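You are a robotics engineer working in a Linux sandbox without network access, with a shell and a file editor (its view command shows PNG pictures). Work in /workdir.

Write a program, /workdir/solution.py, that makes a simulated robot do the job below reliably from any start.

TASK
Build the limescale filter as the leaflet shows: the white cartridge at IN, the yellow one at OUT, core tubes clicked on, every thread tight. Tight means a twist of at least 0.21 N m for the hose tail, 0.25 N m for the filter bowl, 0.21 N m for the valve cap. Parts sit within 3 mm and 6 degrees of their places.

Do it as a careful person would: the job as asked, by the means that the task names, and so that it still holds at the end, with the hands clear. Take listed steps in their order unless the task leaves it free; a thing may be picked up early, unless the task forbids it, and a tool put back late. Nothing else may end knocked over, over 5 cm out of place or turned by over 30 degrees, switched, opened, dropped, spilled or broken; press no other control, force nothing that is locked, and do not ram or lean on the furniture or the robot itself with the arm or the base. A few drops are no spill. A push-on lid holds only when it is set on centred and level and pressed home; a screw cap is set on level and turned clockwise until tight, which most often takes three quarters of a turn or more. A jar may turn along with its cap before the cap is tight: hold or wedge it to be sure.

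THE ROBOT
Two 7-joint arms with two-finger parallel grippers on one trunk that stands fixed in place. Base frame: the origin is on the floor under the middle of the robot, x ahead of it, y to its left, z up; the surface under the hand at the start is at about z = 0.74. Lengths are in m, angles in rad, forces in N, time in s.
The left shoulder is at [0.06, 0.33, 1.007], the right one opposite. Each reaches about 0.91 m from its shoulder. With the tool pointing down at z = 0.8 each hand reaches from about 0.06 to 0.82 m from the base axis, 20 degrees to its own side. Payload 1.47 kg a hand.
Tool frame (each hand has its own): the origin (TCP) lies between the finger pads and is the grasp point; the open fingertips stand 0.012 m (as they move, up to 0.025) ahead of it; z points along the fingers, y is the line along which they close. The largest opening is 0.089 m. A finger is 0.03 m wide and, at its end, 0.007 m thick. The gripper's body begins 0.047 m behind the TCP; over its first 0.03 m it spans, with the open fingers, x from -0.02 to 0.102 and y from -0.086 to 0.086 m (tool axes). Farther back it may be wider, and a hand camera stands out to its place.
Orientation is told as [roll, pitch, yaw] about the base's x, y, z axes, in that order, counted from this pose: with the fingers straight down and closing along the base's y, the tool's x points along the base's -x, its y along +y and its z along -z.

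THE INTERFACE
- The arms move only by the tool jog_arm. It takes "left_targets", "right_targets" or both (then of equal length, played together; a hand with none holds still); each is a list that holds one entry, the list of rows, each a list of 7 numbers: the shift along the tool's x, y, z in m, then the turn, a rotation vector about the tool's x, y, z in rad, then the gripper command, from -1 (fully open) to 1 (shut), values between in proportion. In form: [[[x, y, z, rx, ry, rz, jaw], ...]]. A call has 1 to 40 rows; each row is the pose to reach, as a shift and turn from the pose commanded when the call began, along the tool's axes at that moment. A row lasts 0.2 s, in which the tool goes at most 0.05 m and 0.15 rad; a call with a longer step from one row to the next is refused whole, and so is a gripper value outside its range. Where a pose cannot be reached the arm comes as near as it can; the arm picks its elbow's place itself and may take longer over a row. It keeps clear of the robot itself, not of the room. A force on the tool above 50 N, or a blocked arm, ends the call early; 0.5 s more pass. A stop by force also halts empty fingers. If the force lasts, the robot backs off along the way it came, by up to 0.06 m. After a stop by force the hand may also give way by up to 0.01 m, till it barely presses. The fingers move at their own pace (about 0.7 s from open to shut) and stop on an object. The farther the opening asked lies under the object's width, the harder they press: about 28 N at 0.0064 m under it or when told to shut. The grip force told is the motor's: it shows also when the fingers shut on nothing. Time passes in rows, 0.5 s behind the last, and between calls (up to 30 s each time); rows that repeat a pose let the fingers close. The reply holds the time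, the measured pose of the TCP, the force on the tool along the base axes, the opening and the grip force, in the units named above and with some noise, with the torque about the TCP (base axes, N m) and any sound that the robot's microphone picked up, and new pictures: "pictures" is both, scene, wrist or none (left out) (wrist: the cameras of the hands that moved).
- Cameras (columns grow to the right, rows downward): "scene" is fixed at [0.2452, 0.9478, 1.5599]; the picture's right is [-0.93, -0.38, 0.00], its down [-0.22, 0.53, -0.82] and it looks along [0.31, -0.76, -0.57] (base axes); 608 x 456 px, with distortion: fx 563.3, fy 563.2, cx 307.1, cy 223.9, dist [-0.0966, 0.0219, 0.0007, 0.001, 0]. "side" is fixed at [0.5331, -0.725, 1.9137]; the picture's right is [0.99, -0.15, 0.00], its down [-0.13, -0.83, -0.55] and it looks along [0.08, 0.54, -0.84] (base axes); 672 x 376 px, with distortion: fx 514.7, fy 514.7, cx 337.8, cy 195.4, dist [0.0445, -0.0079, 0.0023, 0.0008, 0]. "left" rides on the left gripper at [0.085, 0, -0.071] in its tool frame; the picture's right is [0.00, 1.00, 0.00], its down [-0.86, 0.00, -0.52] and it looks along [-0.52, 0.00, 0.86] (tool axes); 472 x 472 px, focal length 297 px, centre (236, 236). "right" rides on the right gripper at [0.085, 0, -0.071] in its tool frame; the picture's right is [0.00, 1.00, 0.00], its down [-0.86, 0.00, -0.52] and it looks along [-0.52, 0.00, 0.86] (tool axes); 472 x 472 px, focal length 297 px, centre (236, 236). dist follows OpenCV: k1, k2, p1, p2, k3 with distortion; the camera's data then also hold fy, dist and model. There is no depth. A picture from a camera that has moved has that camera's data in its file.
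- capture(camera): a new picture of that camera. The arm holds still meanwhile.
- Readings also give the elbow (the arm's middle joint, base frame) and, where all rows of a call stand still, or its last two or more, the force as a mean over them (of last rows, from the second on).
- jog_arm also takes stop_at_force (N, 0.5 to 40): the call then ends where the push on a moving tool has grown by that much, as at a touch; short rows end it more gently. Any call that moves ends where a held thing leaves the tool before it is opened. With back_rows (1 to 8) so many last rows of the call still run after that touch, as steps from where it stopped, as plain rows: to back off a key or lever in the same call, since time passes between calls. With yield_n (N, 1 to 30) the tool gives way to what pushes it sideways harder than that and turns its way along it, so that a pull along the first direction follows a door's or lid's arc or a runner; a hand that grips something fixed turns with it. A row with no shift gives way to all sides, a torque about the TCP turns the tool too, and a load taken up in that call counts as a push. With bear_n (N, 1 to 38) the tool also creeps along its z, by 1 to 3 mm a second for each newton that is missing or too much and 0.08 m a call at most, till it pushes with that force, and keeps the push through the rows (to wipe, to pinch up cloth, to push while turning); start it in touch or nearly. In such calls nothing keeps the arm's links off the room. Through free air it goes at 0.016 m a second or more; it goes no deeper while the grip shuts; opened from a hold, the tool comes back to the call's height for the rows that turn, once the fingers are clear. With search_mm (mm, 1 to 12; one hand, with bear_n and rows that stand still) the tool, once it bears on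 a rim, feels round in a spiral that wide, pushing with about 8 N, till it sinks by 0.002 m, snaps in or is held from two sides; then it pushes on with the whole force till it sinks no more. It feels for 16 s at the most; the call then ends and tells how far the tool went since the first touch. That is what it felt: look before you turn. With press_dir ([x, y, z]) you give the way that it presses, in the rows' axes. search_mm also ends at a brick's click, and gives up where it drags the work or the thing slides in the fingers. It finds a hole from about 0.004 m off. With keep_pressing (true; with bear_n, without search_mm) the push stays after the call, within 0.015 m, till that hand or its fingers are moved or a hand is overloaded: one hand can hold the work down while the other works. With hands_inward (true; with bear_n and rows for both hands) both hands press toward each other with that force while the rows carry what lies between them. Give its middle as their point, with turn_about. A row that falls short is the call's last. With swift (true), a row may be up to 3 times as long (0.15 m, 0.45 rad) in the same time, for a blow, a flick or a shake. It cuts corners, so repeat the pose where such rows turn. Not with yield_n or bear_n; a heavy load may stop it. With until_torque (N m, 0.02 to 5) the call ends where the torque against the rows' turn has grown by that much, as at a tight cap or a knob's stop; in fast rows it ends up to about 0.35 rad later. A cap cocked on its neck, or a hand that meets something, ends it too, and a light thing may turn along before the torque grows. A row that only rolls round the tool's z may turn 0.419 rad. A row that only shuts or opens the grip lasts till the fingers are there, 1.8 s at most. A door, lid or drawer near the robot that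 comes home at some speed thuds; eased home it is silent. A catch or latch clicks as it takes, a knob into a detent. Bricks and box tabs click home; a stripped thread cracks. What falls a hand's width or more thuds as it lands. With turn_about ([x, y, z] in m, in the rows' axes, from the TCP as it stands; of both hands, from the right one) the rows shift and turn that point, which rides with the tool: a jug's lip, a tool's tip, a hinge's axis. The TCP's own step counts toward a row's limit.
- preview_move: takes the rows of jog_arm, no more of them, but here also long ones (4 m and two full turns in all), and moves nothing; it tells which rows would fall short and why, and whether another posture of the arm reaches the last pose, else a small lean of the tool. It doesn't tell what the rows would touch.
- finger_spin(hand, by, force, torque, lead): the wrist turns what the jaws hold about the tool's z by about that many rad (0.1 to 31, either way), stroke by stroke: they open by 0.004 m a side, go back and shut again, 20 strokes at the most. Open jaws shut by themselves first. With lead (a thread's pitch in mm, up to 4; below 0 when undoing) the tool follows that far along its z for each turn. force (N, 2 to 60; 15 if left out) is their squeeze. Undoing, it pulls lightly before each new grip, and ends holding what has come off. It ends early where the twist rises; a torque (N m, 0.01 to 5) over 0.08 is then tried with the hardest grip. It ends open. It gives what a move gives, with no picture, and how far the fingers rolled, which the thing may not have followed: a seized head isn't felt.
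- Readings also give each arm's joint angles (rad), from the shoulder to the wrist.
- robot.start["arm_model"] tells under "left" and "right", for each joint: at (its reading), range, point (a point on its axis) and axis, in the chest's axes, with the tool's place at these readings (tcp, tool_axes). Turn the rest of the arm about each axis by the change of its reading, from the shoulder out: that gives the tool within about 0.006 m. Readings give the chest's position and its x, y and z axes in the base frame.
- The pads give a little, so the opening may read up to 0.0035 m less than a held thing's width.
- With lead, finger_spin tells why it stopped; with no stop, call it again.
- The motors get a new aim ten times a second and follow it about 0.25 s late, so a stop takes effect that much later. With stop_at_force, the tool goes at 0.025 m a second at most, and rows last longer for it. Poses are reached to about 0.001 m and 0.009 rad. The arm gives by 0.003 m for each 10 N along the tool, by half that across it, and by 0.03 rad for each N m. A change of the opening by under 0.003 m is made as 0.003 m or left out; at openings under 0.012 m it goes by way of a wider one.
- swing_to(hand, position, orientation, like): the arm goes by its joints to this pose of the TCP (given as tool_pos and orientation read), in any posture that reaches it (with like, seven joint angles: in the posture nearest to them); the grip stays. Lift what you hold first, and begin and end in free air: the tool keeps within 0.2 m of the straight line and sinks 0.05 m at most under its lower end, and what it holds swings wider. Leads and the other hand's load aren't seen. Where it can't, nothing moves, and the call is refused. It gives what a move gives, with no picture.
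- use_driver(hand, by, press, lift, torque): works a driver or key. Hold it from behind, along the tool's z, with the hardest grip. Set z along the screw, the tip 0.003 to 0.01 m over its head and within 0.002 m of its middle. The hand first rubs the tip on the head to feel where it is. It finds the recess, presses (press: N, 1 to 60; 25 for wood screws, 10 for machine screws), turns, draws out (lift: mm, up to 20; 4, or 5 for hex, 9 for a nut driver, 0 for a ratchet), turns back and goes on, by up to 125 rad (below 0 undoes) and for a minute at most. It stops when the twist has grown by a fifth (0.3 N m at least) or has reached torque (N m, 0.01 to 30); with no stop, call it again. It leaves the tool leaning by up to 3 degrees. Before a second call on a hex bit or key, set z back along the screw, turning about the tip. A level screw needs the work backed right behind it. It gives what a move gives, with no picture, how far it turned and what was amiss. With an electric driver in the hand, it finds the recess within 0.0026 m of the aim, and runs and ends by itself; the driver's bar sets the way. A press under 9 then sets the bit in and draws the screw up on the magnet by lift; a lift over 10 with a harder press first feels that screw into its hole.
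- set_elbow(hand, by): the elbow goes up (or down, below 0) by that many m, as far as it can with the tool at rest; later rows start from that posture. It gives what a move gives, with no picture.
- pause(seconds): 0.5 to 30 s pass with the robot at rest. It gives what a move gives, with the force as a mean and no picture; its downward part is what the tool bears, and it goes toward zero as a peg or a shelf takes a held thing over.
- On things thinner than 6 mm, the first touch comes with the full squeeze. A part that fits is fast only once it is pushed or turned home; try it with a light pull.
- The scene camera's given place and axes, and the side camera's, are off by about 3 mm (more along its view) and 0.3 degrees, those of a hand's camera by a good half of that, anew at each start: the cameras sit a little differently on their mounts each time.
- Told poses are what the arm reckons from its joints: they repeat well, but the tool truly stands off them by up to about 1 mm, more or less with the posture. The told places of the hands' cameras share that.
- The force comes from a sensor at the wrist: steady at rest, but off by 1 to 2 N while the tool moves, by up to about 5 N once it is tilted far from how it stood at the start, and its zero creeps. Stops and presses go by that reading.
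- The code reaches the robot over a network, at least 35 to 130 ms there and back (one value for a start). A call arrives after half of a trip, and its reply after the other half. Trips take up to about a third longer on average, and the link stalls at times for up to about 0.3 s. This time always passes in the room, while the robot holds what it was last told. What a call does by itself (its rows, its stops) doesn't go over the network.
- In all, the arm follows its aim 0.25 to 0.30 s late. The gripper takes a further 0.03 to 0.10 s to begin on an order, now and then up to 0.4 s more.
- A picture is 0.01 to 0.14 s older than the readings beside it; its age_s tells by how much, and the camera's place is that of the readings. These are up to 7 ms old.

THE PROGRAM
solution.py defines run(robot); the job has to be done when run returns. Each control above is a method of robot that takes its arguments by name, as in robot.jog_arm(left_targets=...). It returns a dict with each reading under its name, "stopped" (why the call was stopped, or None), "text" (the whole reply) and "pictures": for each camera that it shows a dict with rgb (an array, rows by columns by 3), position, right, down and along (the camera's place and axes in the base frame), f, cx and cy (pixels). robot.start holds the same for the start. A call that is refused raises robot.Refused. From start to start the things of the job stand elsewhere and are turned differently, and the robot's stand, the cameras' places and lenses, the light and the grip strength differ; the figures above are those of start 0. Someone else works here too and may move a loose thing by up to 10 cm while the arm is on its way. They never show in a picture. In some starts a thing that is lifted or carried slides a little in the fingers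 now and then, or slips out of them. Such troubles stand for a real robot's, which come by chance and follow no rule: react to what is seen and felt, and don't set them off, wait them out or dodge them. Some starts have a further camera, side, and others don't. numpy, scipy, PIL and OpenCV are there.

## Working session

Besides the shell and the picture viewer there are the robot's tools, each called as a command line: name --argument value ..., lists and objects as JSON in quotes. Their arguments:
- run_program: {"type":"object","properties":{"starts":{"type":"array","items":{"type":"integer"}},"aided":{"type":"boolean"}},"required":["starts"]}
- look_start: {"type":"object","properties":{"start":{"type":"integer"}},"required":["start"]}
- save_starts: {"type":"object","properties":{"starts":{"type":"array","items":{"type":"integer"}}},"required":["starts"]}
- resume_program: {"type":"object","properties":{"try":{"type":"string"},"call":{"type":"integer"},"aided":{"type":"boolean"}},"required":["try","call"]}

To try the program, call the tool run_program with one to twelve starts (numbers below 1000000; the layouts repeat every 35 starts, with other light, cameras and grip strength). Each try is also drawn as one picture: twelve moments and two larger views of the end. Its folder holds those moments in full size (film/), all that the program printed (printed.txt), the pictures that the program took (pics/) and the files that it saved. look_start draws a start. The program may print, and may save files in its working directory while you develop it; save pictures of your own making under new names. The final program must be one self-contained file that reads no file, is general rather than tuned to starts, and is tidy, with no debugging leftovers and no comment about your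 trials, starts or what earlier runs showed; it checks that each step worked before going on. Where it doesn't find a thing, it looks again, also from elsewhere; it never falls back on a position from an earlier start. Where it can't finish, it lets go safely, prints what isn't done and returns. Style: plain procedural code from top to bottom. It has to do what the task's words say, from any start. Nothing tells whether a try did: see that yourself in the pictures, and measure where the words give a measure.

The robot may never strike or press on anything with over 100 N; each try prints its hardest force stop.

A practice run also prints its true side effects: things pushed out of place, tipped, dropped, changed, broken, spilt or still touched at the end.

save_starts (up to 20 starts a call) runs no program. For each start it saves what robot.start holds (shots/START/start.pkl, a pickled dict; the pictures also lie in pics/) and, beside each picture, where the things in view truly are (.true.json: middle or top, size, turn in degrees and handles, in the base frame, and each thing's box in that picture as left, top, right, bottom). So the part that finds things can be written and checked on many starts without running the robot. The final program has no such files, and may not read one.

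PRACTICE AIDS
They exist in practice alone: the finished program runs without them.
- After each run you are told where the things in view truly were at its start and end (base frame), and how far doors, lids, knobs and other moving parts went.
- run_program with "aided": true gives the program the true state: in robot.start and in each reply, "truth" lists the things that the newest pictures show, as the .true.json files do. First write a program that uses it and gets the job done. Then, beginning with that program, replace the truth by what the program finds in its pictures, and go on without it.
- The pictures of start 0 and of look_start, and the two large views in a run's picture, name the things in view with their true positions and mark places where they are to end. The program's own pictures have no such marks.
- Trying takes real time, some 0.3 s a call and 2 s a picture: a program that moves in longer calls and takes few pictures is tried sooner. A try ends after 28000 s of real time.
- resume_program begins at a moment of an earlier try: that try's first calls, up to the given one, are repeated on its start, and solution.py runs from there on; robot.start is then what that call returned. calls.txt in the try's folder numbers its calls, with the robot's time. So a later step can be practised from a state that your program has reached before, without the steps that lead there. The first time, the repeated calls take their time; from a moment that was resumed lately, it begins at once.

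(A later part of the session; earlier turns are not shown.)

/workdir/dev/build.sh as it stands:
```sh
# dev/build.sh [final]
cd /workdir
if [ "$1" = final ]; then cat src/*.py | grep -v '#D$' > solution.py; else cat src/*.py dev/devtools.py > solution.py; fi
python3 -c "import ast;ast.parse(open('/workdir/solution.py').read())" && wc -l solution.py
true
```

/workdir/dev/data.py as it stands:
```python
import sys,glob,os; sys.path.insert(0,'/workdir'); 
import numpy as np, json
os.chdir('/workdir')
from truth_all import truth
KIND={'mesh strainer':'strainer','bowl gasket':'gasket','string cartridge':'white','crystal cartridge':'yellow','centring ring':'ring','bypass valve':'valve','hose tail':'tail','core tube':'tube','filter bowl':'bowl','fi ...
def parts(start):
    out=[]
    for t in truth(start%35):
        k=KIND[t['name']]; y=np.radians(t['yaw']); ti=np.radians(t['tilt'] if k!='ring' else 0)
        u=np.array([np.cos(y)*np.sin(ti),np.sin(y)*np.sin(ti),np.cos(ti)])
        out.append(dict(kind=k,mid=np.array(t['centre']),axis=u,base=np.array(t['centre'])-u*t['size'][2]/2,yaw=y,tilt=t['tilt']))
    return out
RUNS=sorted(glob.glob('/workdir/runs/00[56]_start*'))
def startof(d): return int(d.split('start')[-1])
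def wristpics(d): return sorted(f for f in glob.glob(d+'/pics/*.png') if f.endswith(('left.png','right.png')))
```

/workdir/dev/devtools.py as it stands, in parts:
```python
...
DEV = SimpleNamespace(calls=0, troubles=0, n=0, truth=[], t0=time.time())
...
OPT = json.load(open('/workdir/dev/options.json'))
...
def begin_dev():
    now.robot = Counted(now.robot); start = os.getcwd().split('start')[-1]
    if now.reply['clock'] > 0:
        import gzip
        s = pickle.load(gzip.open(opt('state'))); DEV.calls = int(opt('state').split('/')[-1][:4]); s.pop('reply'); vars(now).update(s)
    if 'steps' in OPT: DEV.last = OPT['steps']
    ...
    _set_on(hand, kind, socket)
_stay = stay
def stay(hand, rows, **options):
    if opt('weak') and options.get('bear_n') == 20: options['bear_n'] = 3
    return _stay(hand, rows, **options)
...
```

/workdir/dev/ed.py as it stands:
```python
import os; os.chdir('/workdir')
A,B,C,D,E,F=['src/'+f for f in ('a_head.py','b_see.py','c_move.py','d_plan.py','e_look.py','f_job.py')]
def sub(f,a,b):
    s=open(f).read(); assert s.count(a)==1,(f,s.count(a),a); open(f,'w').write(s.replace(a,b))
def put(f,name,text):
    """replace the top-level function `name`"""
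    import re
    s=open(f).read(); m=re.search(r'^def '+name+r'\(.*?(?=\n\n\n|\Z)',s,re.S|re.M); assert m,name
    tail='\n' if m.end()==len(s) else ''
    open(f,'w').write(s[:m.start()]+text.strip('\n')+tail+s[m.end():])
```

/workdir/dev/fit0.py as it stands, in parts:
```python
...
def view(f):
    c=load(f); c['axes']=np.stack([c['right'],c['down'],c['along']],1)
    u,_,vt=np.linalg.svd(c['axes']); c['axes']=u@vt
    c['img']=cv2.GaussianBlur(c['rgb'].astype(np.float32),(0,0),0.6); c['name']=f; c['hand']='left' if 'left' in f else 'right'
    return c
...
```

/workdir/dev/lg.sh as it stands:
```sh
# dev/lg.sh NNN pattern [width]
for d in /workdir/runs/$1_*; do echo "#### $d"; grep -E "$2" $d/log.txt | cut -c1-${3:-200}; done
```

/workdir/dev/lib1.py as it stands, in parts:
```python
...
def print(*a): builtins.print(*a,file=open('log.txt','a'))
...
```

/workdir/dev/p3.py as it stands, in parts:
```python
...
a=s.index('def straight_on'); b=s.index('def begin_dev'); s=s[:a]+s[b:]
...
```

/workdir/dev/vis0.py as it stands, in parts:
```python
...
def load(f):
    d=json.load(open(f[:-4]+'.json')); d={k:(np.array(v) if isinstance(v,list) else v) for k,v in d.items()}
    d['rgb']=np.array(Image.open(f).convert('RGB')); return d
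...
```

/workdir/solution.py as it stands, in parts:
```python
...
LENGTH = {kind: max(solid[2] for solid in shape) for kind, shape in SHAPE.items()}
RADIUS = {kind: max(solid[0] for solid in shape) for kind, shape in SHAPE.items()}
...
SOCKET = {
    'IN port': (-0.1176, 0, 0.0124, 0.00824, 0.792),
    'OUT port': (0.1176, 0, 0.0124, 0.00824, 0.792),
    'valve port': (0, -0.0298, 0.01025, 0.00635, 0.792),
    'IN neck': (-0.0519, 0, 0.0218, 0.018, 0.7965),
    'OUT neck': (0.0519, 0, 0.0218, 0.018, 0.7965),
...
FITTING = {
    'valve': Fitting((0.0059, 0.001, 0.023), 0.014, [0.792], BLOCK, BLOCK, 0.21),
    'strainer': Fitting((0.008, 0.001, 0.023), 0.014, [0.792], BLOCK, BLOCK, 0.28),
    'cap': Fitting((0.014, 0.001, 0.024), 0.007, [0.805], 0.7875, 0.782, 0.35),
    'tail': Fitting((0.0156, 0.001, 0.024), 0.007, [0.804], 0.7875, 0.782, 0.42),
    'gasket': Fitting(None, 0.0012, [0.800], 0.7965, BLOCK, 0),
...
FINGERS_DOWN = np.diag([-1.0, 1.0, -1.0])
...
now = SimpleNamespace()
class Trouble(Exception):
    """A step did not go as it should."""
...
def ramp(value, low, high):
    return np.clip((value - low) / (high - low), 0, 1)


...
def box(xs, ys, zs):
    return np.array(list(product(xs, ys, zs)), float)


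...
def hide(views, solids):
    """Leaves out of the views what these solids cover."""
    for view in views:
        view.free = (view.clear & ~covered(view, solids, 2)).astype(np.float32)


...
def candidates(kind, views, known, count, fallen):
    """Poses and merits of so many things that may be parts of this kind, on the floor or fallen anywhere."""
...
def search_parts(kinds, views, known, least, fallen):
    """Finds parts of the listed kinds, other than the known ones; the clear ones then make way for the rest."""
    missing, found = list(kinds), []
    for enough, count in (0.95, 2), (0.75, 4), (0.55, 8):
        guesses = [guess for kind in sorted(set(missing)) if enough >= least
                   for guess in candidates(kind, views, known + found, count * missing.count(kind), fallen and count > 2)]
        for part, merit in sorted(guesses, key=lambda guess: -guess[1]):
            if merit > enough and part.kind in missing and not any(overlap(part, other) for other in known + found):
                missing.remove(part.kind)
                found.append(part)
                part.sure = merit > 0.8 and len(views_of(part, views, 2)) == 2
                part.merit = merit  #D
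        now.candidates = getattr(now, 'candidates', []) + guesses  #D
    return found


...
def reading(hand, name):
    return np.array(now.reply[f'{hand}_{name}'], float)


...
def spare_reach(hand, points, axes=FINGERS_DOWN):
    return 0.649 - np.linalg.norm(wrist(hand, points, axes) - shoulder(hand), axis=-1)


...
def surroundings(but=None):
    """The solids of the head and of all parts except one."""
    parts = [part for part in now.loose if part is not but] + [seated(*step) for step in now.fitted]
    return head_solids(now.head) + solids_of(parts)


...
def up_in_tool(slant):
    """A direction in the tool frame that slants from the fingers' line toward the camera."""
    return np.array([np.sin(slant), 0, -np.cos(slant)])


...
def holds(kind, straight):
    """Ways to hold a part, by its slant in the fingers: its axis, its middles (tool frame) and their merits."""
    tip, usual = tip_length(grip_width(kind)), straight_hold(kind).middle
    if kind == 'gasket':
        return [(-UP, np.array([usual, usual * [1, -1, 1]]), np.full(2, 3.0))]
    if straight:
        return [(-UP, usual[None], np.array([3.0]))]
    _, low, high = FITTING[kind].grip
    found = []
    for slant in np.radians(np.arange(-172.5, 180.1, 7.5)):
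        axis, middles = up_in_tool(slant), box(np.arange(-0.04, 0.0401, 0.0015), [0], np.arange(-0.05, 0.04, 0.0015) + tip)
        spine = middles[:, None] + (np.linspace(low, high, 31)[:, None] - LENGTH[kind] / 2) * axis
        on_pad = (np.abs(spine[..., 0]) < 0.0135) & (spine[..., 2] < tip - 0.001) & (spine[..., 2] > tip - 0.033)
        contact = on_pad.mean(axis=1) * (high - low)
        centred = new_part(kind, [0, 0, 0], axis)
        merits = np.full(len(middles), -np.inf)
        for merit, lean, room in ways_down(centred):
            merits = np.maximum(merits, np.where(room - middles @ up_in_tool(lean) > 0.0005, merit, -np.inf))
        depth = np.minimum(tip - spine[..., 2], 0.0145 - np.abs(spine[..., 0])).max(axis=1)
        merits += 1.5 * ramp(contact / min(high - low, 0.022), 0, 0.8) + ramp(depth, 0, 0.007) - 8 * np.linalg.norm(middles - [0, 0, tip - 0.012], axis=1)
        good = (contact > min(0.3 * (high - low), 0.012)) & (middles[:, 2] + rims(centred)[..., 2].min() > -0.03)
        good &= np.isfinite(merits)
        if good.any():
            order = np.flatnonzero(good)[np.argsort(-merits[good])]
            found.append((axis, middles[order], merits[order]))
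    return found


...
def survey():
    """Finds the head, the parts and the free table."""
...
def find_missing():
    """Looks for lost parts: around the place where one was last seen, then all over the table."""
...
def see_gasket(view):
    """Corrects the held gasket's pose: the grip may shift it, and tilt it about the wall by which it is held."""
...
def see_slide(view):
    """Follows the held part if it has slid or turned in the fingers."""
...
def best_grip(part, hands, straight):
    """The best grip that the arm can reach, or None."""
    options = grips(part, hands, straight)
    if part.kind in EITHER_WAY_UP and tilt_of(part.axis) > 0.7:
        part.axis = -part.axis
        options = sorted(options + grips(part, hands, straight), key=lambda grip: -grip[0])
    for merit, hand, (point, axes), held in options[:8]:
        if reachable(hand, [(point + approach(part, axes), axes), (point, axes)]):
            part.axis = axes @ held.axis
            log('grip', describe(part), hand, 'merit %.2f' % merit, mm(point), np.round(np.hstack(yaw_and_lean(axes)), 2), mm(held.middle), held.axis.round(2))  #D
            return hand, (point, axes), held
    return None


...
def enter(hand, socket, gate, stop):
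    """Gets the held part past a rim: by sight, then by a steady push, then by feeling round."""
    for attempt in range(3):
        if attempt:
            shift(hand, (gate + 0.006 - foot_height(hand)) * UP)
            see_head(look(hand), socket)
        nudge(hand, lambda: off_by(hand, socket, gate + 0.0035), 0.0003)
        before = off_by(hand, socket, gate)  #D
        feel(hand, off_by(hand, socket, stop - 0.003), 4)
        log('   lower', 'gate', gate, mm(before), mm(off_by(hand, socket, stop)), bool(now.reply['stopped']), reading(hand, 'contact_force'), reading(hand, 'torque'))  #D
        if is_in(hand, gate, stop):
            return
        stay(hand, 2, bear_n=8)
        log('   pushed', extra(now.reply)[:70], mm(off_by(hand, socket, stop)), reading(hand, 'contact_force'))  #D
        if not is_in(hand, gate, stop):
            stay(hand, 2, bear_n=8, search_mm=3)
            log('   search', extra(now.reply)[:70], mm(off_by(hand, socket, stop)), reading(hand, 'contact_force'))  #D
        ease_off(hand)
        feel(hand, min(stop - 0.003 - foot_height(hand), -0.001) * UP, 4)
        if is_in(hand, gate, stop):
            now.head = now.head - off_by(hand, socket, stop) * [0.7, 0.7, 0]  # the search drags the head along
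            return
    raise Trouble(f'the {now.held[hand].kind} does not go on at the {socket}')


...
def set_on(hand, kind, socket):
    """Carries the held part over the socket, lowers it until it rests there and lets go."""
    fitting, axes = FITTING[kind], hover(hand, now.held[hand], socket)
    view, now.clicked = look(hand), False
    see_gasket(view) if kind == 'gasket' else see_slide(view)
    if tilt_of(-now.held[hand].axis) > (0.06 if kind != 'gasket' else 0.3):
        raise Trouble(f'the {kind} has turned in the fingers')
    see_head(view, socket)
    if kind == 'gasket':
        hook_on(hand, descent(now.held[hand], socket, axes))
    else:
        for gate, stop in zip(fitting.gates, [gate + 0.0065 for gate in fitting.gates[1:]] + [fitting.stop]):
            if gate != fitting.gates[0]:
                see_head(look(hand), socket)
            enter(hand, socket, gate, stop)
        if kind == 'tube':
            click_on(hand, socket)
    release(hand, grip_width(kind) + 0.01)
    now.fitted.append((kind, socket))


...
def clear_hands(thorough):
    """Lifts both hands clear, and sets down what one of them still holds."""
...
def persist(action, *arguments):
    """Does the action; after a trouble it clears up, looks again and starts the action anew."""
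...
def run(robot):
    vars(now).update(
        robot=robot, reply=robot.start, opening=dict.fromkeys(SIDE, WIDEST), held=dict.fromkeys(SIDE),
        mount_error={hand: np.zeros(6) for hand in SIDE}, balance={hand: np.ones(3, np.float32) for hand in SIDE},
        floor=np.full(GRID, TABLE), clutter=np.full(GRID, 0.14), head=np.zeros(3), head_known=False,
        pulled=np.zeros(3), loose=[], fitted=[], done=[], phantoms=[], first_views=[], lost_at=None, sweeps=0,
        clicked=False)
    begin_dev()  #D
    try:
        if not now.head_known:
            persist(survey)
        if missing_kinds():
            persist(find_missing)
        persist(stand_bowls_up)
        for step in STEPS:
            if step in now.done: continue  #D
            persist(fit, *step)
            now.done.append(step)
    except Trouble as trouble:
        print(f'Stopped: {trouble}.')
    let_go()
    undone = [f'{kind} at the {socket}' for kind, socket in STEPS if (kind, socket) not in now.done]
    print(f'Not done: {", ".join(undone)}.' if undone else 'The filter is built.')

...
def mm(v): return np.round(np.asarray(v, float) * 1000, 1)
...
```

```bash
cd /workdir; sh dev/lg.sh 030 'TROUBLE|=====|held|hooked|seated|lower|pushed|search|press|eased|tips|NOTE' 170
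```

```text
#### /workdir/runs/030_start224
[0 0s r0] ===== survey
[33 40s r135] ===== stand_bowls_up
[33 40s r135] ===== fit valve valve port
[47 88s r218]    lower gate 0.792 [-0.2 -0.1 -3.4] [-0.4  0.2  0. ] True [0.1 0.2 0.6] [-0.04 -0.01  0.01]
[50 90s r224]    seated valve [ 0.1 -0.3 -0.8] 0.62 [0.68 0.99]
[50 90s r224] ===== fit strainer IN port
[50 90s r224] ===== fit strainer OUT port
[50 90s r224] ===== fit cap valve port
[50 90s r224] ===== fit tail IN port
[50 90s r224] ===== fit tail OUT port
[50 90s r224] ===== fit gasket IN neck
[52 94s r231] TROUBLE the left hand did not get where it was sent
[53 95s r236] ===== fit gasket IN neck
[59 100s r255] TROUBLE the gasket was met too early
[72 117s r287] ===== fit gasket IN neck
[81 127s r312]    held [-1.6 23.4 22.2] [-1.7  0.8 -0.9] [-0.009 -0.018 -1.   ] 0.71
[85 131s r323]    held [-1.5 24.4 22.5] [0.2 1.  0.3] [-0.003 -0.021 -1.   ] 0.79
[87 135s r332]    hooked [-0.4 -1.8  0.8] [-2.1  2.3 -1.3]
[91 138s r340]    seated gasket [ 0.7 -0.1 -0.1] 0.93 [0.75 0.35]
[91 138s r340] ===== fit gasket OUT neck
[101 154s r375]    held [ -0.6 -24.3  22.5] [ 1.2 -1.7 -0.7] [ 0.013  0.062 -0.998] 0.63
[105 158s r391]    held [  0.8 -24.2  23.1] [1.4 0.1 0.6] [ 0.002  0.043 -0.999] 0.78
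[107 163s r407]    hooked [-0.4  2.7  0.4] [ 0.4 -3.6 -0. ]
[111 166s r417]    seated gasket [-0.4 -0.2 -0.6] 0.83 [0.7  0.29]
[111 166s r417] ===== fit tube IN neck
[124 188s r467]    lower gate 0.7935 [ 0.1  0.1 -3.7] [ 0.1 -0.4  0.4] True [0.1 0.2 0.5] [-0.03  0.01  0.  ]
[125 190s r472]    press 20  0.9
[126 192s r482]    eased [0.  0.4 2. ]
[135 198s r506]    NOTE heard: snap
[135 201s r506]    press 26 heard: snap -12.3
[136 203s r514]    eased [5.1 0.2 1.6]
[139 206s r522]    seated tube [0.3 0.1 0.2] 0.89 [0.52 1.  ]
[139 206s r522] ===== fit tube OUT neck
[150 222s r560]    NOTE stopped in row 3 (right hand): the held thing left the tool; the commanded pose is now the measured one
[150 224s r560] TROUBLE the part slipped out of the fingers
[160 234s r586] ===== fit tube OUT neck
[175 255s r630]    lower gate 0.7935 [ 0.  -0.4 -3.7] [-0.7  0.3  0.8] True [-0.2 -0.1  0.5] [-0.01 -0.01  0.  ]
[176 258s r637]    press 20  0.6
[177 260s r645]    eased [ 0.  -0.3  0.5]
[182 263s r663]    NOTE heard: snap
[182 265s r663]    press 26 heard: snap -7.0
[183 267s r672]    eased [3.5 2.4 0.5]
[186 270s r677]    seated tube [-0.1  0.2  1.2] 0.72 [0.75 1.  ]
[186 270s r677] ===== fit white cartridge IN neck
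[186 270s r677] ===== fit yellow cartridge OUT neck
[186 270s r677] ===== fit ring IN neck
[186 270s r677] ===== fit ring OUT neck
[186 270s r677] ===== fit bowl IN neck
[186 270s r677] ===== fit bowl OUT neck
#### /workdir/runs/030_start225
[0 0s r0] ===== survey
[45 89s r211] ===== stand_bowls_up
[45 89s r211] ===== fit valve valve port
[70 125s r302]    lower gate 0.792 [-0.1 -0.3 -3.3] [-0.1  0.8 -0. ] True [0.2 0.1 0.2] [-0.06 -0.03  0.01]
[73 127s r308]    seated valve [-0.5  0.2 -0.6] 0.54 [0.56 0.99]
[73 127s r308] ===== fit strainer IN port
[73 127s r308] ===== fit strainer OUT port
[73 127s r308] ===== fit cap valve port
[73 127s r308] ===== fit tail IN port
[73 127s r308] ===== fit tail OUT port
[73 127s r308] ===== fit gasket IN neck
[83 141s r331]    held [ -1.3 -22.8  24.1] [-0.5 -0.2  1.2] [ 0.004 -0.005 -1.   ] 0.61
[87 145s r343]    held [ -1.1 -23.   23.6] [ 0.2 -0.2 -0.5] [-0.008  0.011 -1.   ] 0.65
[89 149s r356]    hooked [-0.2  1.9  0.2] [-0.9 -3.5 -1. ]
[93 152s r372]    seated gasket [-0.1 -0.1 -0.9] 0.79 [0.72 0.31]
[93 152s r372] ===== fit gasket OUT neck
[102 168s r408]    held [ 0.7 21.7 24.2] [ 0.4 -0.9  1. ] [ 0.006 -0.014 -1.   ] 0.71
[121 199s r483]    held [-1.4 22.1 24.5] [-0.3 -0.5  1. ] [ 0.003  0.002 -1.   ] 0.69
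[125 204s r498]    held [-1.5 23.2 24.2] [-0.1  1.1 -0.3] [ 0.011 -0.001 -1.   ] 0.65
[128 208s r515]    hooked [ 0.3 -2.2  0.2] [-0.7  2.2  0.6]
[132 213s r528]    seated gasket [0.  0.7 0. ] 0.85 [0.68 0.28]
[132 213s r528] ===== fit tube IN neck
[149 235s r581]    lower gate 0.7935 [ 0.5 -0.4 -3.8] [-0.7 -0.   0.5] True [0.  0.1 0.7] [-0.02 -0.01  0.01]
[150 235s r590]    NOTE heard: snap
[150 237s r590]    press 20 heard: snap -0.1
[151 239s r599]    eased [ 2.6 -1.3  1.1]
[154 241s r604]    seated tube [ 0.1 -0.5 -0.3] 0.79 [0.74 1.  ]
[154 241s r604] ===== fit tube OUT neck
[189 299s r716]    lower gate 0.7935 [-0.5 -0.4 -3.6] [0.4 0.3 3.2] False [ 0.2  0.  -0.3] [ 0.03 -0.01  0.02]
[190 299s r726]    NOTE heard: snap
[190 302s r726]    press 20 heard: snap -12.4
[191 304s r734]    eased [2.2 1.  0.3]
[194 306s r742]    seated tube [ 0.3  0.2 -0.4] 0.76 [0.78 1.  ]
[194 306s r742] ===== fit white cartridge IN neck
[194 306s r742] ===== fit yellow cartridge OUT neck
[194 306s r742] ===== fit ring IN neck
[194 306s r742] ===== fit ring OUT neck
[194 306s r742] ===== fit bowl IN neck
[194 306s r742] ===== fit bowl OUT neck
#### /workdir/runs/030_start229
[0 0s r0] ===== survey
[42 79s r203] ===== stand_bowls_up
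[42 79s r203] ===== fit valve valve port
[58 101s r250]    lower gate 0.792 [ 0.3  0.3 -3.6] [-0.3 -0.   0.4] True [-0.1  0.1  1.1] [-0.02 -0.02  0.01]
[61 103s r256]    seated valve [-0.2 -0.3 -0.5] 0.6 [0.56 0.99]
[61 103s r256] ===== fit strainer IN port
[61 103s r256] ===== fit strainer OUT port
[61 103s r256] ===== fit cap valve port
[61 103s r256] ===== fit tail IN port
[61 103s r256] ===== fit tail OUT port
[61 103s r256] ===== fit gasket IN neck
[71 115s r286]    held [-1.2 21.9 22.2] [-0.4 -0.7 -0.4] [ 0.009  0.    -1.   ] 0.69
[75 119s r300]    held [-1.2 22.6 21.6] [ 0.1  0.7 -0.6] [-0.001 -0.005 -1.   ] 0.8
[78 124s r312]    hooked [-0.1 -1.4  1.5] [-2.2  3.1 -3.3]
[82 127s r323]    seated gasket [0.4 0.4 0.9] 0.92 [0.72 0.28]
[82 127s r323] ===== fit gasket OUT neck
[92 142s r348]    held [  0.5 -21.8  24.3] [0.8 0.8 1.3] [ 0.004  0.001 -1.   ] 0.67
[110 173s r413]    held [-1.3 21.8 21.8] [-1.5 -0.8 -1.1] [ 0.016 -0.02  -1.   ] 0.71
[114 177s r429]    held [-1.7 22.3 21.6] [-0.4  0.4 -0.2] [ 0.027 -0.012 -1.   ] 0.7
[116 181s r441]    hooked [-0.7 -0.6  1.8] [ 0.2  1.2 -2.4]
[120 184s r454]    seated gasket [ 1.1  0.9 -0.9] 0.61 [0.76 0.36]
[120 184s r454] ===== fit tube IN neck
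[135 203s r495]    lower gate 0.7935 [-0.  -0.4 -3.6] [-0.1 -0.1  0.4] True [ 0.1 -0.1  0.9] [ 0.   -0.02  0.02]
[136 205s r501]    press 20  1.1
[137 207s r512]    eased [ 0.  -0.1  0.3]
[142 211s r529]    NOTE heard: snap
[142 213s r529]    press 26 heard: snap -0.4
[143 215s r539]    eased [ 2.6 -0.4  1.3]
[146 217s r546]    seated tube [ 0.1 -0.6  0.4] 0.84 [0.68 1.  ]
[146 217s r546] ===== fit tube OUT neck
[161 238s r597]    lower gate 0.7935 [ 0.5 -0.2 -3.7] [-0.5  0.3 -8.6] True [ 0.  -0.3 -0.1] [0.03 0.   0.01]
[162 239s r601]    pushed  [-0.6  0.6 -8.6] [-2.3  0.3  7.2]
[163 256s r657]    search the left tool went since the first touch: [-0.0012, -0.0005, -0.0002] [-0.4  0.7  1. ] [4.6 1.2 4.3]
[166 261s r678]    press 20  0.4
[167 263s r682]    eased [5.4 0.3 0.7]
[175 269s r708]    NOTE heard: snap
[175 272s r708]    press 26 heard: snap 0.7
[176 274s r715]    eased [ 1.8 -2.1  1.2]
[179 276s r720]    seated tube [0.3 0.  0.2] 0.83 [0.62 1.  ]
[179 276s r720] ===== fit white cartridge IN neck
[179 276s r720] ===== fit yellow cartridge OUT neck
[179 276s r720] ===== fit ring IN neck
[179 276s r720] ===== fit ring OUT neck
[179 276s r720] ===== fit bowl IN neck
[179 276s r720] ===== fit bowl OUT neck
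#### /workdir/runs/030_start240
[0 0s r0] ===== survey
[51 90s r222] ===== stand_bowls_up
[51 90s r222] ===== fit valve valve port
[95 159s r367]    lower gate 0.792 [ 0.6 -0.5 -3.4] [-0.7  0.1  0.1] True [ 0.5 -0.2  1. ] [-0.01  0.03  0.  ]
[98 161s r373]    seated valve [ 0.   0.2 -0.7] 0.6 [0.65 0.99]
[98 161s r373] ===== fit strainer IN port
[98 161s r373] ===== fit strainer OUT port
[98 161s r373] ===== fit cap valve port
[98 161s r374] ===== fit tail IN port
[98 161s r374] ===== fit tail OUT port
[98 161s r374] ===== fit gasket IN neck
[106 171s r401]    held [-0.3 21.6 24.6] [ 0.1 -1.   1.6] [ 0.003  0.002 -1.   ] 0.68
[110 176s r415]    held [-0.9 21.8 24.9] [-0.7  0.2  0.3] [ 0.003 -0.007 -1.   ] 0.79
[112 180s r431]    hooked [ 0.2 -2.1 -0.4] [-1.3  3.9 -1.6]
[116 183s r442]    seated gasket [-0.5  0.  -0.1] 0.95 [0.69 0.29]
[116 183s r442] ===== fit gasket OUT neck
[126 198s r478]    held [  0.2 -22.   24.3] [0.5 0.6 0.9] [ 0.006 -0.003 -1.   ] 0.76
[143 226s r541]    held [-0.9 21.7 23.8] [-0.9 -0.9  1. ] [ 0.008 -0.004 -1.   ] 0.7
[147 230s r554]    held [-1.2 22.2 23.7] [-0.3  0.4 -0.1] [ 0.013 -0.01  -1.   ] 0.66
[149 234s r570]    hooked [ 0.4 -1.9  0.7] [-1.1  2.9 -0.9]
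[153 238s r584]    seated gasket [-0.1  1.   0.2] 0.81 [0.68 0.26]
[153 238s r584] ===== fit tube IN neck
[168 259s r630]    lower gate 0.7935 [-0.   0.3 -3.8] [-0.3 -0.3  0.7] True [ 0.1 -0.5  0.7] [0.06 0.05 0.  ]
[169 259s r639]    NOTE heard: snap
[169 262s r639]    press 20 heard: snap -0.6
[170 264s r648]    eased [ 2.  -2.2  0.1]
[173 266s r654]    seated tube [ 0.1 -0.3 -0.7] 0.93 [0.69 1.  ]
[173 266s r654] ===== fit tube OUT neck
[190 287s r702]    lower gate 0.7935 [-0.2 -0.2 -4.3] [  0.6  -0.5 -11. ] True [0.3 0.2 0. ] [-0.05  0.05  0.  ]
[191 288s r706]    pushed  [ 0.2  0.4 -4.6] [ 0.8 -1.1 -0.5]
[192 306s r780]    search the left tool went since the first touch: [-0.0018, -0.0006, -0.0005] [0.3 1.1 0.4] [4.7 1.3 6.9]
[195 309s r802]    NOTE heard: snap
[195 311s r802]    press 20 heard: snap -0.2
[196 313s r811]    eased [ 3.8 -0.5  0.7]
[199 316s r816]    seated tube [-0.1  0.  -1. ] 0.83 [0.54 1.  ]
[199 316s r816] ===== fit white cartridge IN neck
[199 316s r816] ===== fit yellow cartridge OUT neck
[199 316s r816] ===== fit ring IN neck
[199 316s r816] ===== fit ring OUT neck
[199 316s r816] ===== fit bowl IN neck
[199 316s r816] ===== fit bowl OUT neck
```

```bash
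cd /workdir && awk -F'[][ ]' '$2>=50 && $2<=82' runs/030_start224/log.txt | cut -c1-260; sed -n 49,61p runs/030_start224/calls.txt; ls runs/030_start224/ov | head -12 | tr '\n' ' '; cat dev/t31.py; grep "^\[33" runs/030_start224/log.txt | cut -c1-900
```

```text
[50 90s r224]    head 0.56 [ 0.2 -0.8  0. ] [-0.1 -0.1  0. ] yaw 4.7111
[50 90s r224]    seated valve [ 0.1 -0.3 -0.8] 0.62 [0.68 0.99]
[50 90s r224] ===== fit strainer IN port
[50 90s r224] ===== fit strainer OUT port
[50 90s r224] ===== fit cap valve port
[50 90s r224] ===== fit tail IN port
[50 90s r224] ===== fit tail OUT port
[50 90s r224] ===== fit gasket IN neck
[51 90s r225] grip gas(639.6,381.1,756.8 m0.95) left merit 3.00 [639.3 358.5 780.9] [ 3.13 -0.   -0.  ] [  0.  -22.6  24.1] [-0. -0. -1.]
[52 94s r231] TROUBLE the left hand did not get where it was sent
[53 95s r236] ===== fit gasket IN neck
[54 95s r237] grip gas(639.6,381.1,756.8 m0.95) left merit 3.00 [639.3 358.5 780.9] [ 3.13 -0.   -0.  ] [  0.  -22.6  24.1] [-0. -0. -1.]
[56 96s r241]    again gas(639.6,381.1,756.8 m0.95) -> gas(638.1,380.4,756.8) 1.17
[59 100s r255] TROUBLE the gasket was met too early
[62 106s r266]    swing left [ 0.63  0.51 -0.88  1.54  0.4   1.27 -0.32] [-0.04  0.25 -0.01  1.62  0.    1.28 -2.14] 
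[63 108s r270]    swing right [ 0.45  0.41 -0.98  1.6   0.35  1.33 -2.37] [-0.35  0.25  0.    1.61  0.    1.28 -2.14] 
[72 117s r286]    moved yel(640.4,268.1,778.7 m1.01) yel(640.0,270.2,778.7) -0.01 3
[72 117s r287] found gas(638.9,380.1,757.1 m1.15) yel(629.7,314.7,779.3 m1.15) missing []
[72 117s r287] ===== fit gasket IN neck
[73 117s r289] grip gas(638.9,380.1,757.1 m1.15) left merit 2.60 [637.9 402.7 781.2] [-3.1 -0.   0. ] [ 0.  22.6 24.1] [-0. -0. -1.]
[75 120s r294]    again gas(638.9,380.1,757.1 m1.15) -> gas(638.1,380.9,757.1) 1.25
[79 126s r304]    floor [ 0.   0.2 -1.8] -0.1 [-0.2 -0.1  0.3]
[80 127s r310]    closed 0.0104 [0.3 0.3 1.1]
[81 127s r312]    held [-1.6 23.4 22.2] [-1.7  0.8 -0.9] [-0.009 -0.018 -1.   ] 0.71
49 90.1 s jog_arm
50 90.2 s capture
51 90.7 s preview_move
52 93.5 s jog_arm
53 94.7 s jog_arm
54 95.0 s preview_move
55 96.3 s jog_arm
56 96.4 s capture
57 97.5 s jog_arm
58 99.4 s jog_arm
59 100.2 s jog_arm
60 101.6 s jog_arm
61 102.8 s jog_arm
0037_1.jpg 0044_2.jpg 0050_3.jpg 0050_4.jpg 0056_5.jpg 0075_6.jpg 0081_7.jpg 0085_8.jpg 0085_9.jpg 0091_0.jpg 0091_1.jpg 0095_2.jpg from off import *
import glob
run=sys.argv[1]
for f in sorted(glob.glob(f'/workdir/runs/{run}/lk/*.pkl')+glob.glob(f'/workdir/runs/{run}/st/*.pkl'),key=lambda f:f[-8:]):
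    n=int(f[-8:-4])
    if not int(sys.argv[2])<=n<=int(sys.argv[3]): continue
    s=pickle.load(gzip.open(f) if '/st/' in f else open(f,'rb')); r=s['reply']
    print(n,*[f"{h} {np.round(r[h+'_tool_pos'],3)} {np.round(r[h+'_joint angles'],2)}" for h in SIDE])
[33 40s r86] mount right [0.6544 0.0828 4.7121] 0.81 [-0.1  0.8  2.7 -1.4  0.4  3.3] sag 0.1
[33 40s r134] found tub(554.6,-131.9,784.1 m1.28) rin(440.0,374.1,745.9 m1.25) whi(624.7,-145.9,778.9 m1.25) tub(554.1,295.5,784.2 m1.17) bow(724.6,-144.0,774.2 t91 y140 m1.14) rin(518.5,-243.7,752.8 m1.07) tai(418.2,31.9,755.7 t88 y5 m1.05) val(529.9,-28.0,758.9 m1.04) tai(724.0,-232.0,762.8 t91 y4 m1.03) cap(454.5,112.1,753.9 t87 y-178 m1.01) gas(639.8,-216.6,756.7 m1.03) yel(640.4,268.1,778.7 m1.01) gas(639.6,381.1,756.8 m0.95) bow(714.8,315.9,786.2 m0.91) str(438.7,218.2,751.2 m0.91) str(521.3,185.7,758.6 m0.81) missing []
[33 40s r135] ===== stand_bowls_up
[33 40s r135] ===== fit valve valve port
```

```bash
cd /workdir && python3 -c "
from PIL import Image
import numpy as np
fs=['0056_5','0075_6']
ims=[np.array(Image.open(f'runs/030_start224/ov/{f}.jpg').resize((800,800))) for f in fs]
Image.fromarray(np.hstack(ims)).save('pics/m.png')
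"; cd dev; python3 t31.py 030_start224 49 76
```

```text
50 left [0.622 0.081 0.844] [ 0.95  0.74 -0.71  1.52  0.53  1.08  0.11] right [ 0.578 -0.519  1.005] [ 0.45  0.41 -0.98  1.6   0.35  1.33 -2.37]
50 left [0.622 0.081 0.844] [ 0.95  0.74 -0.71  1.52  0.53  1.08  0.11] right [ 0.578 -0.519  1.005] [ 0.45  0.41 -0.98  1.6   0.35  1.33 -2.37]
53 left [0.642 0.357 0.882] [ 0.61  0.61 -0.82  1.66  0.5   1.09 -0.38] right [ 0.578 -0.519  1.004] [ 0.45  0.41 -0.98  1.6   0.35  1.33 -2.37]
56 left [0.639 0.359 0.809] [ 0.56  0.7  -0.74  1.72  0.56  0.94 -0.41] right [ 0.578 -0.519  1.004] [ 0.45  0.41 -0.98  1.6   0.35  1.33 -2.37]
66 left [0.638 0.38  0.97 ] [-0.12  0.38  0.04  1.53 -0.02  1.24 -2.73] right [ 0.577 -0.518  1.007] [-0.35  0.25  0.    1.61  0.    1.28 -2.14]
69 left [0.638 0.381 0.97 ] [ 0.02  0.37 -0.14  1.56  0.05  1.21 -1.27] right [ 0.577 -0.518  1.007] [-0.35  0.25  0.    1.61  0.    1.28 -2.14]
72 left [0.638 0.38  0.97 ] [ 0.17  0.39 -0.32  1.54  0.13  1.23  0.17] right [ 0.577 -0.518  1.007] [-0.35  0.25  0.    1.61  0.    1.28 -2.14]
72 left [0.638 0.38  0.97 ] [ 0.17  0.39 -0.32  1.54  0.13  1.23  0.17] right [ 0.577 -0.518  1.007] [-0.35  0.25  0.    1.61  0.    1.28 -2.14]
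75 left [0.638 0.404 0.81 ] [ 0.08  0.57 -0.24  1.74  0.17  0.85 -0.18] right [ 0.577 -0.518  1.007] [-0.35  0.25  0.    1.61  0.    1.28 -2.14]
```

View /workdir/pics/m.png

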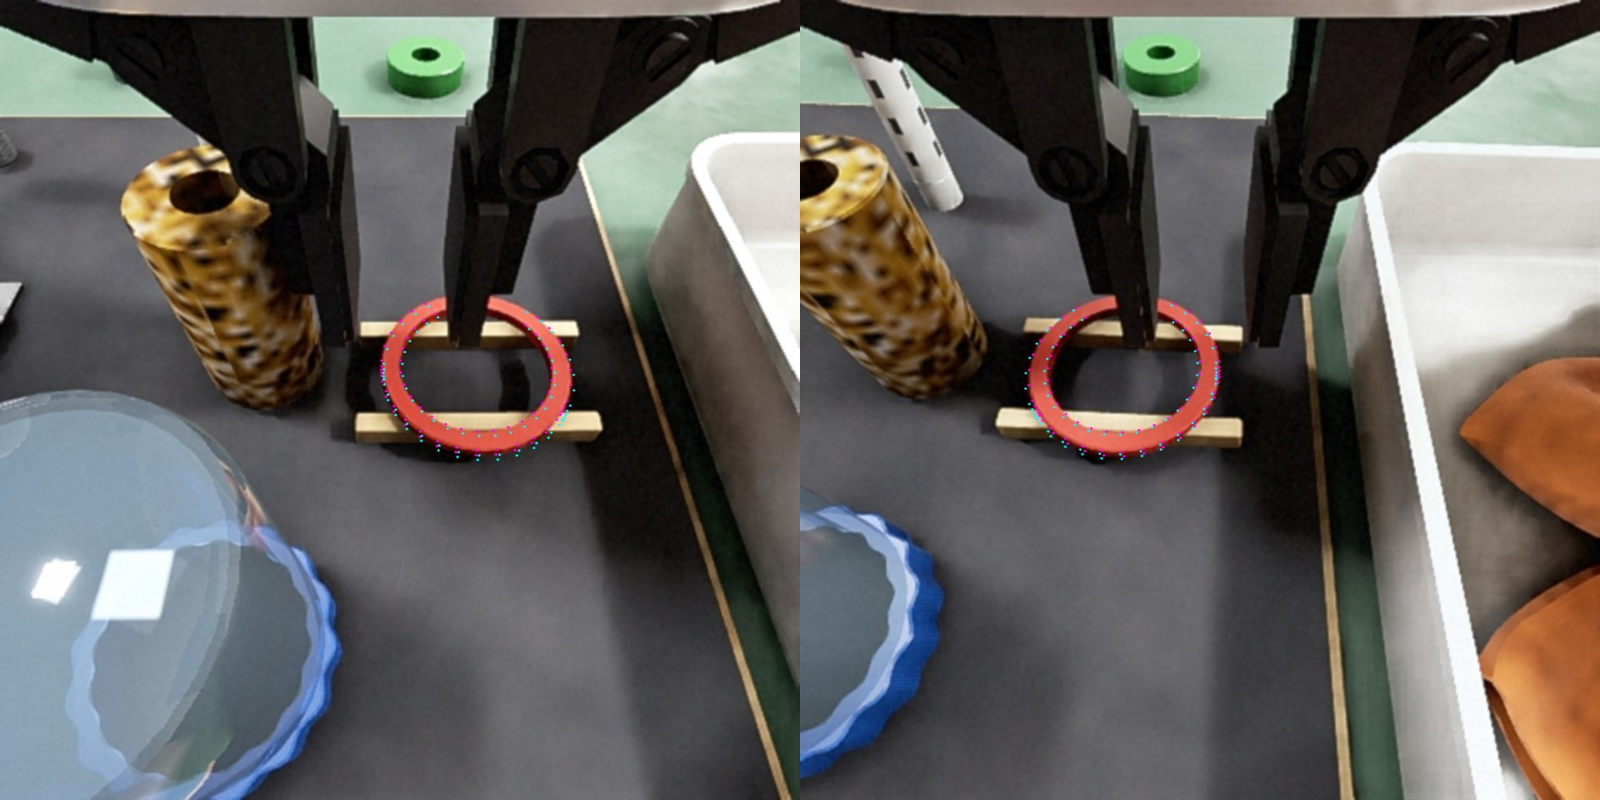

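```bash
cd /workdir/dev && cat > e51.py <<'E'
from ed import *
sub(F,"        stay(hand, 2, bear_n=8)\n","        stay(hand, 6, bear_n=8)\n")
sub(F,"    see_gasket(view) if kind == 'gasket' else see_slide(view)\n","    if kind == 'gasket':\n        see_gasket(view)\n    else:\n        see_slide(view)\n")
sub(F,"        if not now.head_known:\n            persist(survey)\n","        persist(survey)\n")
sub(F,"""            if attempt:
                clear_hands(thorough=attempt > 1)
            if attempt and action is not survey:
                find_missing() if now.head_known else survey()
""","""            if attempt:
                clear_hands(thorough=attempt > 1)
            if attempt and action is not survey:
                if not now.head_known:
                    survey()
                find_missing()
""")
s=open('dev/devtools.py').read()
s=s.replace("_stay = stay\n","_survey = survey\ndef survey():\n    if not now.head_known or not vars(DEV).pop('resumed', 0): _survey()\n_stay = stay\n").replace("s.pop('reply'); vars(now).update(s)","s.pop('reply'); vars(now).update(s); DEV.resumed = 1")
open('dev/devtools.py','w').write(s)
E
python3 e51.py; cd ..; sh dev/build.sh final; awk 'length>120{print FILENAME":"NR": "length": "$0}' solution.py; python3 - <<'E'
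import ast,re
src=open('/workdir/solution.py').read(); t=ast.parse(src)
names=[n.name for n in t.body if isinstance(n,(ast.FunctionDef,ast.ClassDef))]+[x.id for n in t.body if isinstance(n,ast.Assign) for tg in n.targets for x in ast.walk(tg) if isinstance(x,ast.Name)]
print([n for n in names if len(re.findall(r'\b'+n+r'\b',src))<2])
# unused locals
for f in [n for n in t.body if isinstance(n,ast.FunctionDef)]:
    st={x.id for x in ast.walk(f) if isinstance(x,ast.Name) and isinstance(x.ctx,ast.Store)}|{a.arg for a in f.args.args}; ld={x.id for x in ast.walk(f) if isinstance(x,ast.Name) and isinstance(x.ctx,ast.Load)}
    if st-ld-{'_'}: print(f.name,st-ld-{'_'})
    import builtins
    und=ld-st-set(names)-set(dir(builtins))-{'np','cv2','ndimage','Rotation','product','cache','suppress','namedtuple','SimpleNamespace'}-{a.arg for g in ast.walk(f) if isinstance(g,(ast.FunctionDef,ast.Lambda)) for a in g.args.args}-{g.name for g in ast.walk(f) if isinstance(g,(ast.FunctionDef,ast.ExceptHandler))}
    if und: print('UNDEF',f.name,und)
print(sorted(set(re.findall(r'now\.(\w+)',src))))
E
```

```text
2005 solution.py
solution.py:596: 123:             match = sum(cv2.matchTemplate(evidence[colour], inside - band, cv2.TM_CCORR) * (0.4 if colour == 'grey' else 1)
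solution.py:715: 122:     spines = [part.middle + np.linspace(-1, 1, 7)[:, None] * max(LENGTH[part.kind] / 2 - RADIUS[part.kind], 0) * part.axis
solution.py:765: 122:                    for guess in candidates(kind, views, known + found, count * missing.count(kind), fallen and count > 2)]
solution.py:815: 121:     return reading(hand, 'tool_pos'), Rotation.from_euler('xyz', reading(hand, 'orientation')).as_matrix() @ FINGERS_DOWN
solution.py:875: 123:         last = min(rotation, rotation - 2 * np.pi * unit(rotation), key=lambda way_round: np.linalg.norm(way_round - last))
solution.py:1015: 121:         needed = np.maximum(needed, [min(0.865, point[2] + 3 * spare_reach(hand, point, axes)) for point, axes in poses])
solution.py:1154: 123:         axis, middles = up_in_tool(slant), box(np.arange(-0.04, 0.0401, 0.0015), [0], np.arange(-0.05, 0.04, 0.0015) + tip)
solution.py:1163: 154:         merits += 1.5 * ramp(contact / min(high - low, 0.022), 0, 0.8) + ramp(depth, 0, 0.007) - 8 * np.linalg.norm(middles - [0, 0, tip - 0.012], axis=1)
solution.py:1447: 121:     hide([view], [solid for solid in surroundings(part)[2:] if np.linalg.norm(solid.mean(axis=0) - view.eye) < distance])
solution.py:1632: 123:         part = max((part for part in now.loose if part.kind == kind), key=lambda part: side * part.middle[1], default=None)
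solution.py:1670: 123:     bare = [name for name in SOCKET if all(socket != name or kind in ('valve', 'strainer') for kind, socket in now.fitted)]
solution.py:1793: 122:     """Presses the tube onto its pin until it clicks; if it does not, the fingers let it right itself and take it anew."""
['floor_at', 'run']
from_above {'target'}
scan {'score'}
UNDEF command {'arguments'}
UNDEF jog {'options'}
UNDEF stay {'options'}
best_grip {'merit'}
UNDEF persist {'arguments'}
['area', 'balance', 'bare', 'clicked', 'clutter', 'done', 'first_views', 'fitted', 'floor', 'head', 'head_known', 'held', 'inland', 'loose', 'lost_at', 'mount_error', 'opening', 'phantoms', 'pulled', 'reply', 'robot', 'sweeps']
```

```bash
cd /workdir/dev && cat > e52.py <<'E'
from ed import *
import re
put(B,'floor_at','')
sub(B,"""            match = sum(cv2.matchTemplate(evidence[colour], inside - band, cv2.TM_CCORR) * (0.4 if colour == 'grey' else 1)
                        for inside, colour in zip(insides, colours_of_kind))
""","""            match = sum(cv2.matchTemplate(evidence[colour], inside - band, cv2.TM_CCORR)
                        * (0.4 if colour == 'grey' else 1) for inside, colour in zip(insides, colours_of_kind))
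""")
sub(B,"""    spines = [part.middle + np.linspace(-1, 1, 7)[:, None] * max(LENGTH[part.kind] / 2 - RADIUS[part.kind], 0) * part.axis
              for part in (one, other)]
""","""    steps = np.linspace(-1, 1, 7)[:, None]
    spines = [part.middle + steps * max(LENGTH[part.kind] / 2 - RADIUS[part.kind], 0) * part.axis
              for part in (one, other)]
""")
sub(B,"""        guesses = [guess for kind in sorted(set(missing)) if enough >= least
                   for guess in candidates(kind, views, known + found, count * missing.count(kind), fallen and count > 2)]
""","""        guesses = [guess for kind in sorted(set(missing)) if enough >= least for guess in
                   candidates(kind, views, known + found, count * missing.count(kind), fallen and count > 2)]
""")
sub(C,"""    return reading(hand, 'tool_pos'), Rotation.from_euler('xyz', reading(hand, 'orientation')).as_matrix() @ FINGERS_DOWN
""","""    orientation = Rotation.from_euler('xyz', reading(hand, 'orientation'))
    return reading(hand, 'tool_pos'), orientation.as_matrix() @ FINGERS_DOWN
""")
sub(C,"key=lambda way_round: np.linalg.norm(way_round - last))","key=lambda option: np.linalg.norm(option - last))")
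sub(C,"""        needed = np.maximum(needed, [min(0.865, point[2] + 3 * spare_reach(hand, point, axes)) for point, axes in poses])
""","""        highest = [point[2] + 3 * spare_reach(hand, point, axes) for point, axes in poses]
        needed = np.maximum(needed, np.minimum(highest, 0.865))
""")
sub(D,"""        axis, middles = up_in_tool(slant), box(np.arange(-0.04, 0.0401, 0.0015), [0], np.arange(-0.05, 0.04, 0.0015) + tip)
""","""        axis = up_in_tool(slant)
""")
sub(D,"""    _, low, high = FITTING[kind].grip
    found = []
""","""    _, low, high = FITTING[kind].grip
    middles, found = box(np.arange(-0.04, 0.0401, 0.0015), [0], np.arange(-0.05, 0.04, 0.0015) + tip), []
""")
sub(D,""" + ramp(depth, 0, 0.007) - 8 * np.linalg.norm(middles - [0, 0, tip - 0.012], axis=1)
""",""" + ramp(depth, 0, 0.007)
        merits -= 8 * np.linalg.norm(middles - [0, 0, tip - 0.012], axis=1)
""")
sub(E,"""    hide([view], [solid for solid in surroundings(part)[2:] if np.linalg.norm(solid.mean(axis=0) - view.eye) < distance])
""","""    others = surroundings(part)[2:]
    hide([view], [solid for solid in others if np.linalg.norm(solid.mean(axis=0) - view.eye) < distance])
""")
sub(F,"""        part = max((part for part in now.loose if part.kind == kind), key=lambda part: side * part.middle[1], default=None)
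        if part is None:
            raise Trouble(f'no {kind} was found')
""","""        parts = [part for part in now.loose if part.kind == kind]
        if not parts:
            raise Trouble(f'no {kind} was found')
        part = max(parts, key=lambda part: side * part.middle[1])
""")
sub(F,"""    bare = [name for name in SOCKET if all(socket != name or kind in ('valve', 'strainer') for kind, socket in now.fitted)]
""","""    taken = [socket for kind, socket in now.fitted if kind not in ('valve', 'strainer')]
    bare = [socket for socket in SOCKET if socket not in taken]
""")
sub(F,'''until it clicks; if it does not, the fingers let it right itself and take it anew."""''','''until it clicks; between tries the fingers let it right itself."""''')
sub(F,"    for merit, hand, (point, axes), held in options[:8]:","    for _, hand, (point, axes), held in options[:8]:")
sub(F,"hand, 'merit %.2f' % merit, mm(point)","hand, 'merit %.2f' % _, mm(point)")
for f in (B,F):
    s=open(f).read(); open(f,'w').write(re.sub(r'\n{4,}','\n\n\n',s))
E
python3 e52.py; cd ..; sh dev/build.sh final; awk 'length>120{print FILENAME":"NR": "length": "$0}' solution.py; grep -n -B3 -A1 "^# -----" solution.py | head -90
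```

```text
2008 solution.py
15-from scipy import ndimage
16-from scipy.spatial.transform import Rotation
17-
18:# ---------------------------------------------------------------- the work
19-
--
83-    ('ring', 'IN neck'), ('ring', 'OUT neck'), ('bowl', 'IN neck'), ('bowl', 'OUT neck'),
84-]
85-
86:# ---------------------------------------------------------------- the robot
87-
--
103-    """A step did not go as it should."""
104-
105-
106:# ---------------------------------------------------------------- geometry
107-
--
196-    return [solid * [1, side, 1] for solid in (finger, link) for side in (1, -1)]
197-
198-
199:# ---------------------------------------------------------------- pictures
200-
--
333-    return best, top
334-
335-
336:# ---------------------------------------------------------------- fitting outlines to edges
337-
--
439-    return moved(changes), share
440-
441-
442:# ---------------------------------------------------------------- finding the head
443-
--
522-    return head if value > 0.6 else None
523-
524-
525:# ---------------------------------------------------------------- finding the parts
526-
--
791-    now.clutter = 2.5 * CELL * ndimage.distance_transform_edt(1 - ground) * other
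792-
793-
794:# ---------------------------------------------------------------- moving the arms
795-
--
938-    return make_view(hand, picture, *pose(hand), float(reading(hand, 'finger_gap')))
939-
940-
941:# ---------------------------------------------------------------- keeping clear
942-
--
1102-    return 'fall short' not in answer
1103-
1104-
1105:# ---------------------------------------------------------------- choosing grips and places
1106-
--
1297-    raise Trouble(f'the {hand} hand has no way to the {socket}')
1298-
1299-
1300:# ---------------------------------------------------------------- knowing where things are
1301-
--
1516-    return share + likeness(seen, [view])[0] > (1.27 if kind == 'gasket' else 0.7)
1517-
1518-
1519:# ---------------------------------------------------------------- taking and putting down
1520-
--
1641-    raise Trouble(f'the {kind} could not be stood up')
1642-
1643-
1644:# ---------------------------------------------------------------- getting ready
1645-
--
1723-            now.pulled = now.head * [1, 1, 0] - origin
1724-
1725-
1726:# ---------------------------------------------------------------- fitting a part
1727-
--
1927-        forget(seated(kind, socket), f'is not to be seen at the {socket}')
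1928-
1929-
1930:# ---------------------------------------------------------------- the job
1931-
```

```bash
cd /workdir && cat > dev/build.sh <<'E'
# dev/build.sh [final]
cd /workdir
if [ "$1" = final ]; then cat src/*.py | grep -v '#D$' > solution.py
else cat src/*.py dev/devtools.py | sed "s|^OPT = json.load.*|OPT = json.loads('$(cat dev/options.json)')|" > solution.py; fi
python3 -c "import ast;ast.parse(open('/workdir/solution.py').read())" && wc -l solution.py
true
E
echo '{"troubles":20,"real":7000}' > dev/options.json; sh dev/build.sh; grep -n "^OPT" solution.py; cd dev && timeout 500 python3 - <<'E'
from off import *
print(len(holds('tail',False)), len(holds('bowl',False)))
E
```

```text
2186 solution.py
2111:OPT = json.loads('{"troubles":20,"real":7000}')
39 39
```

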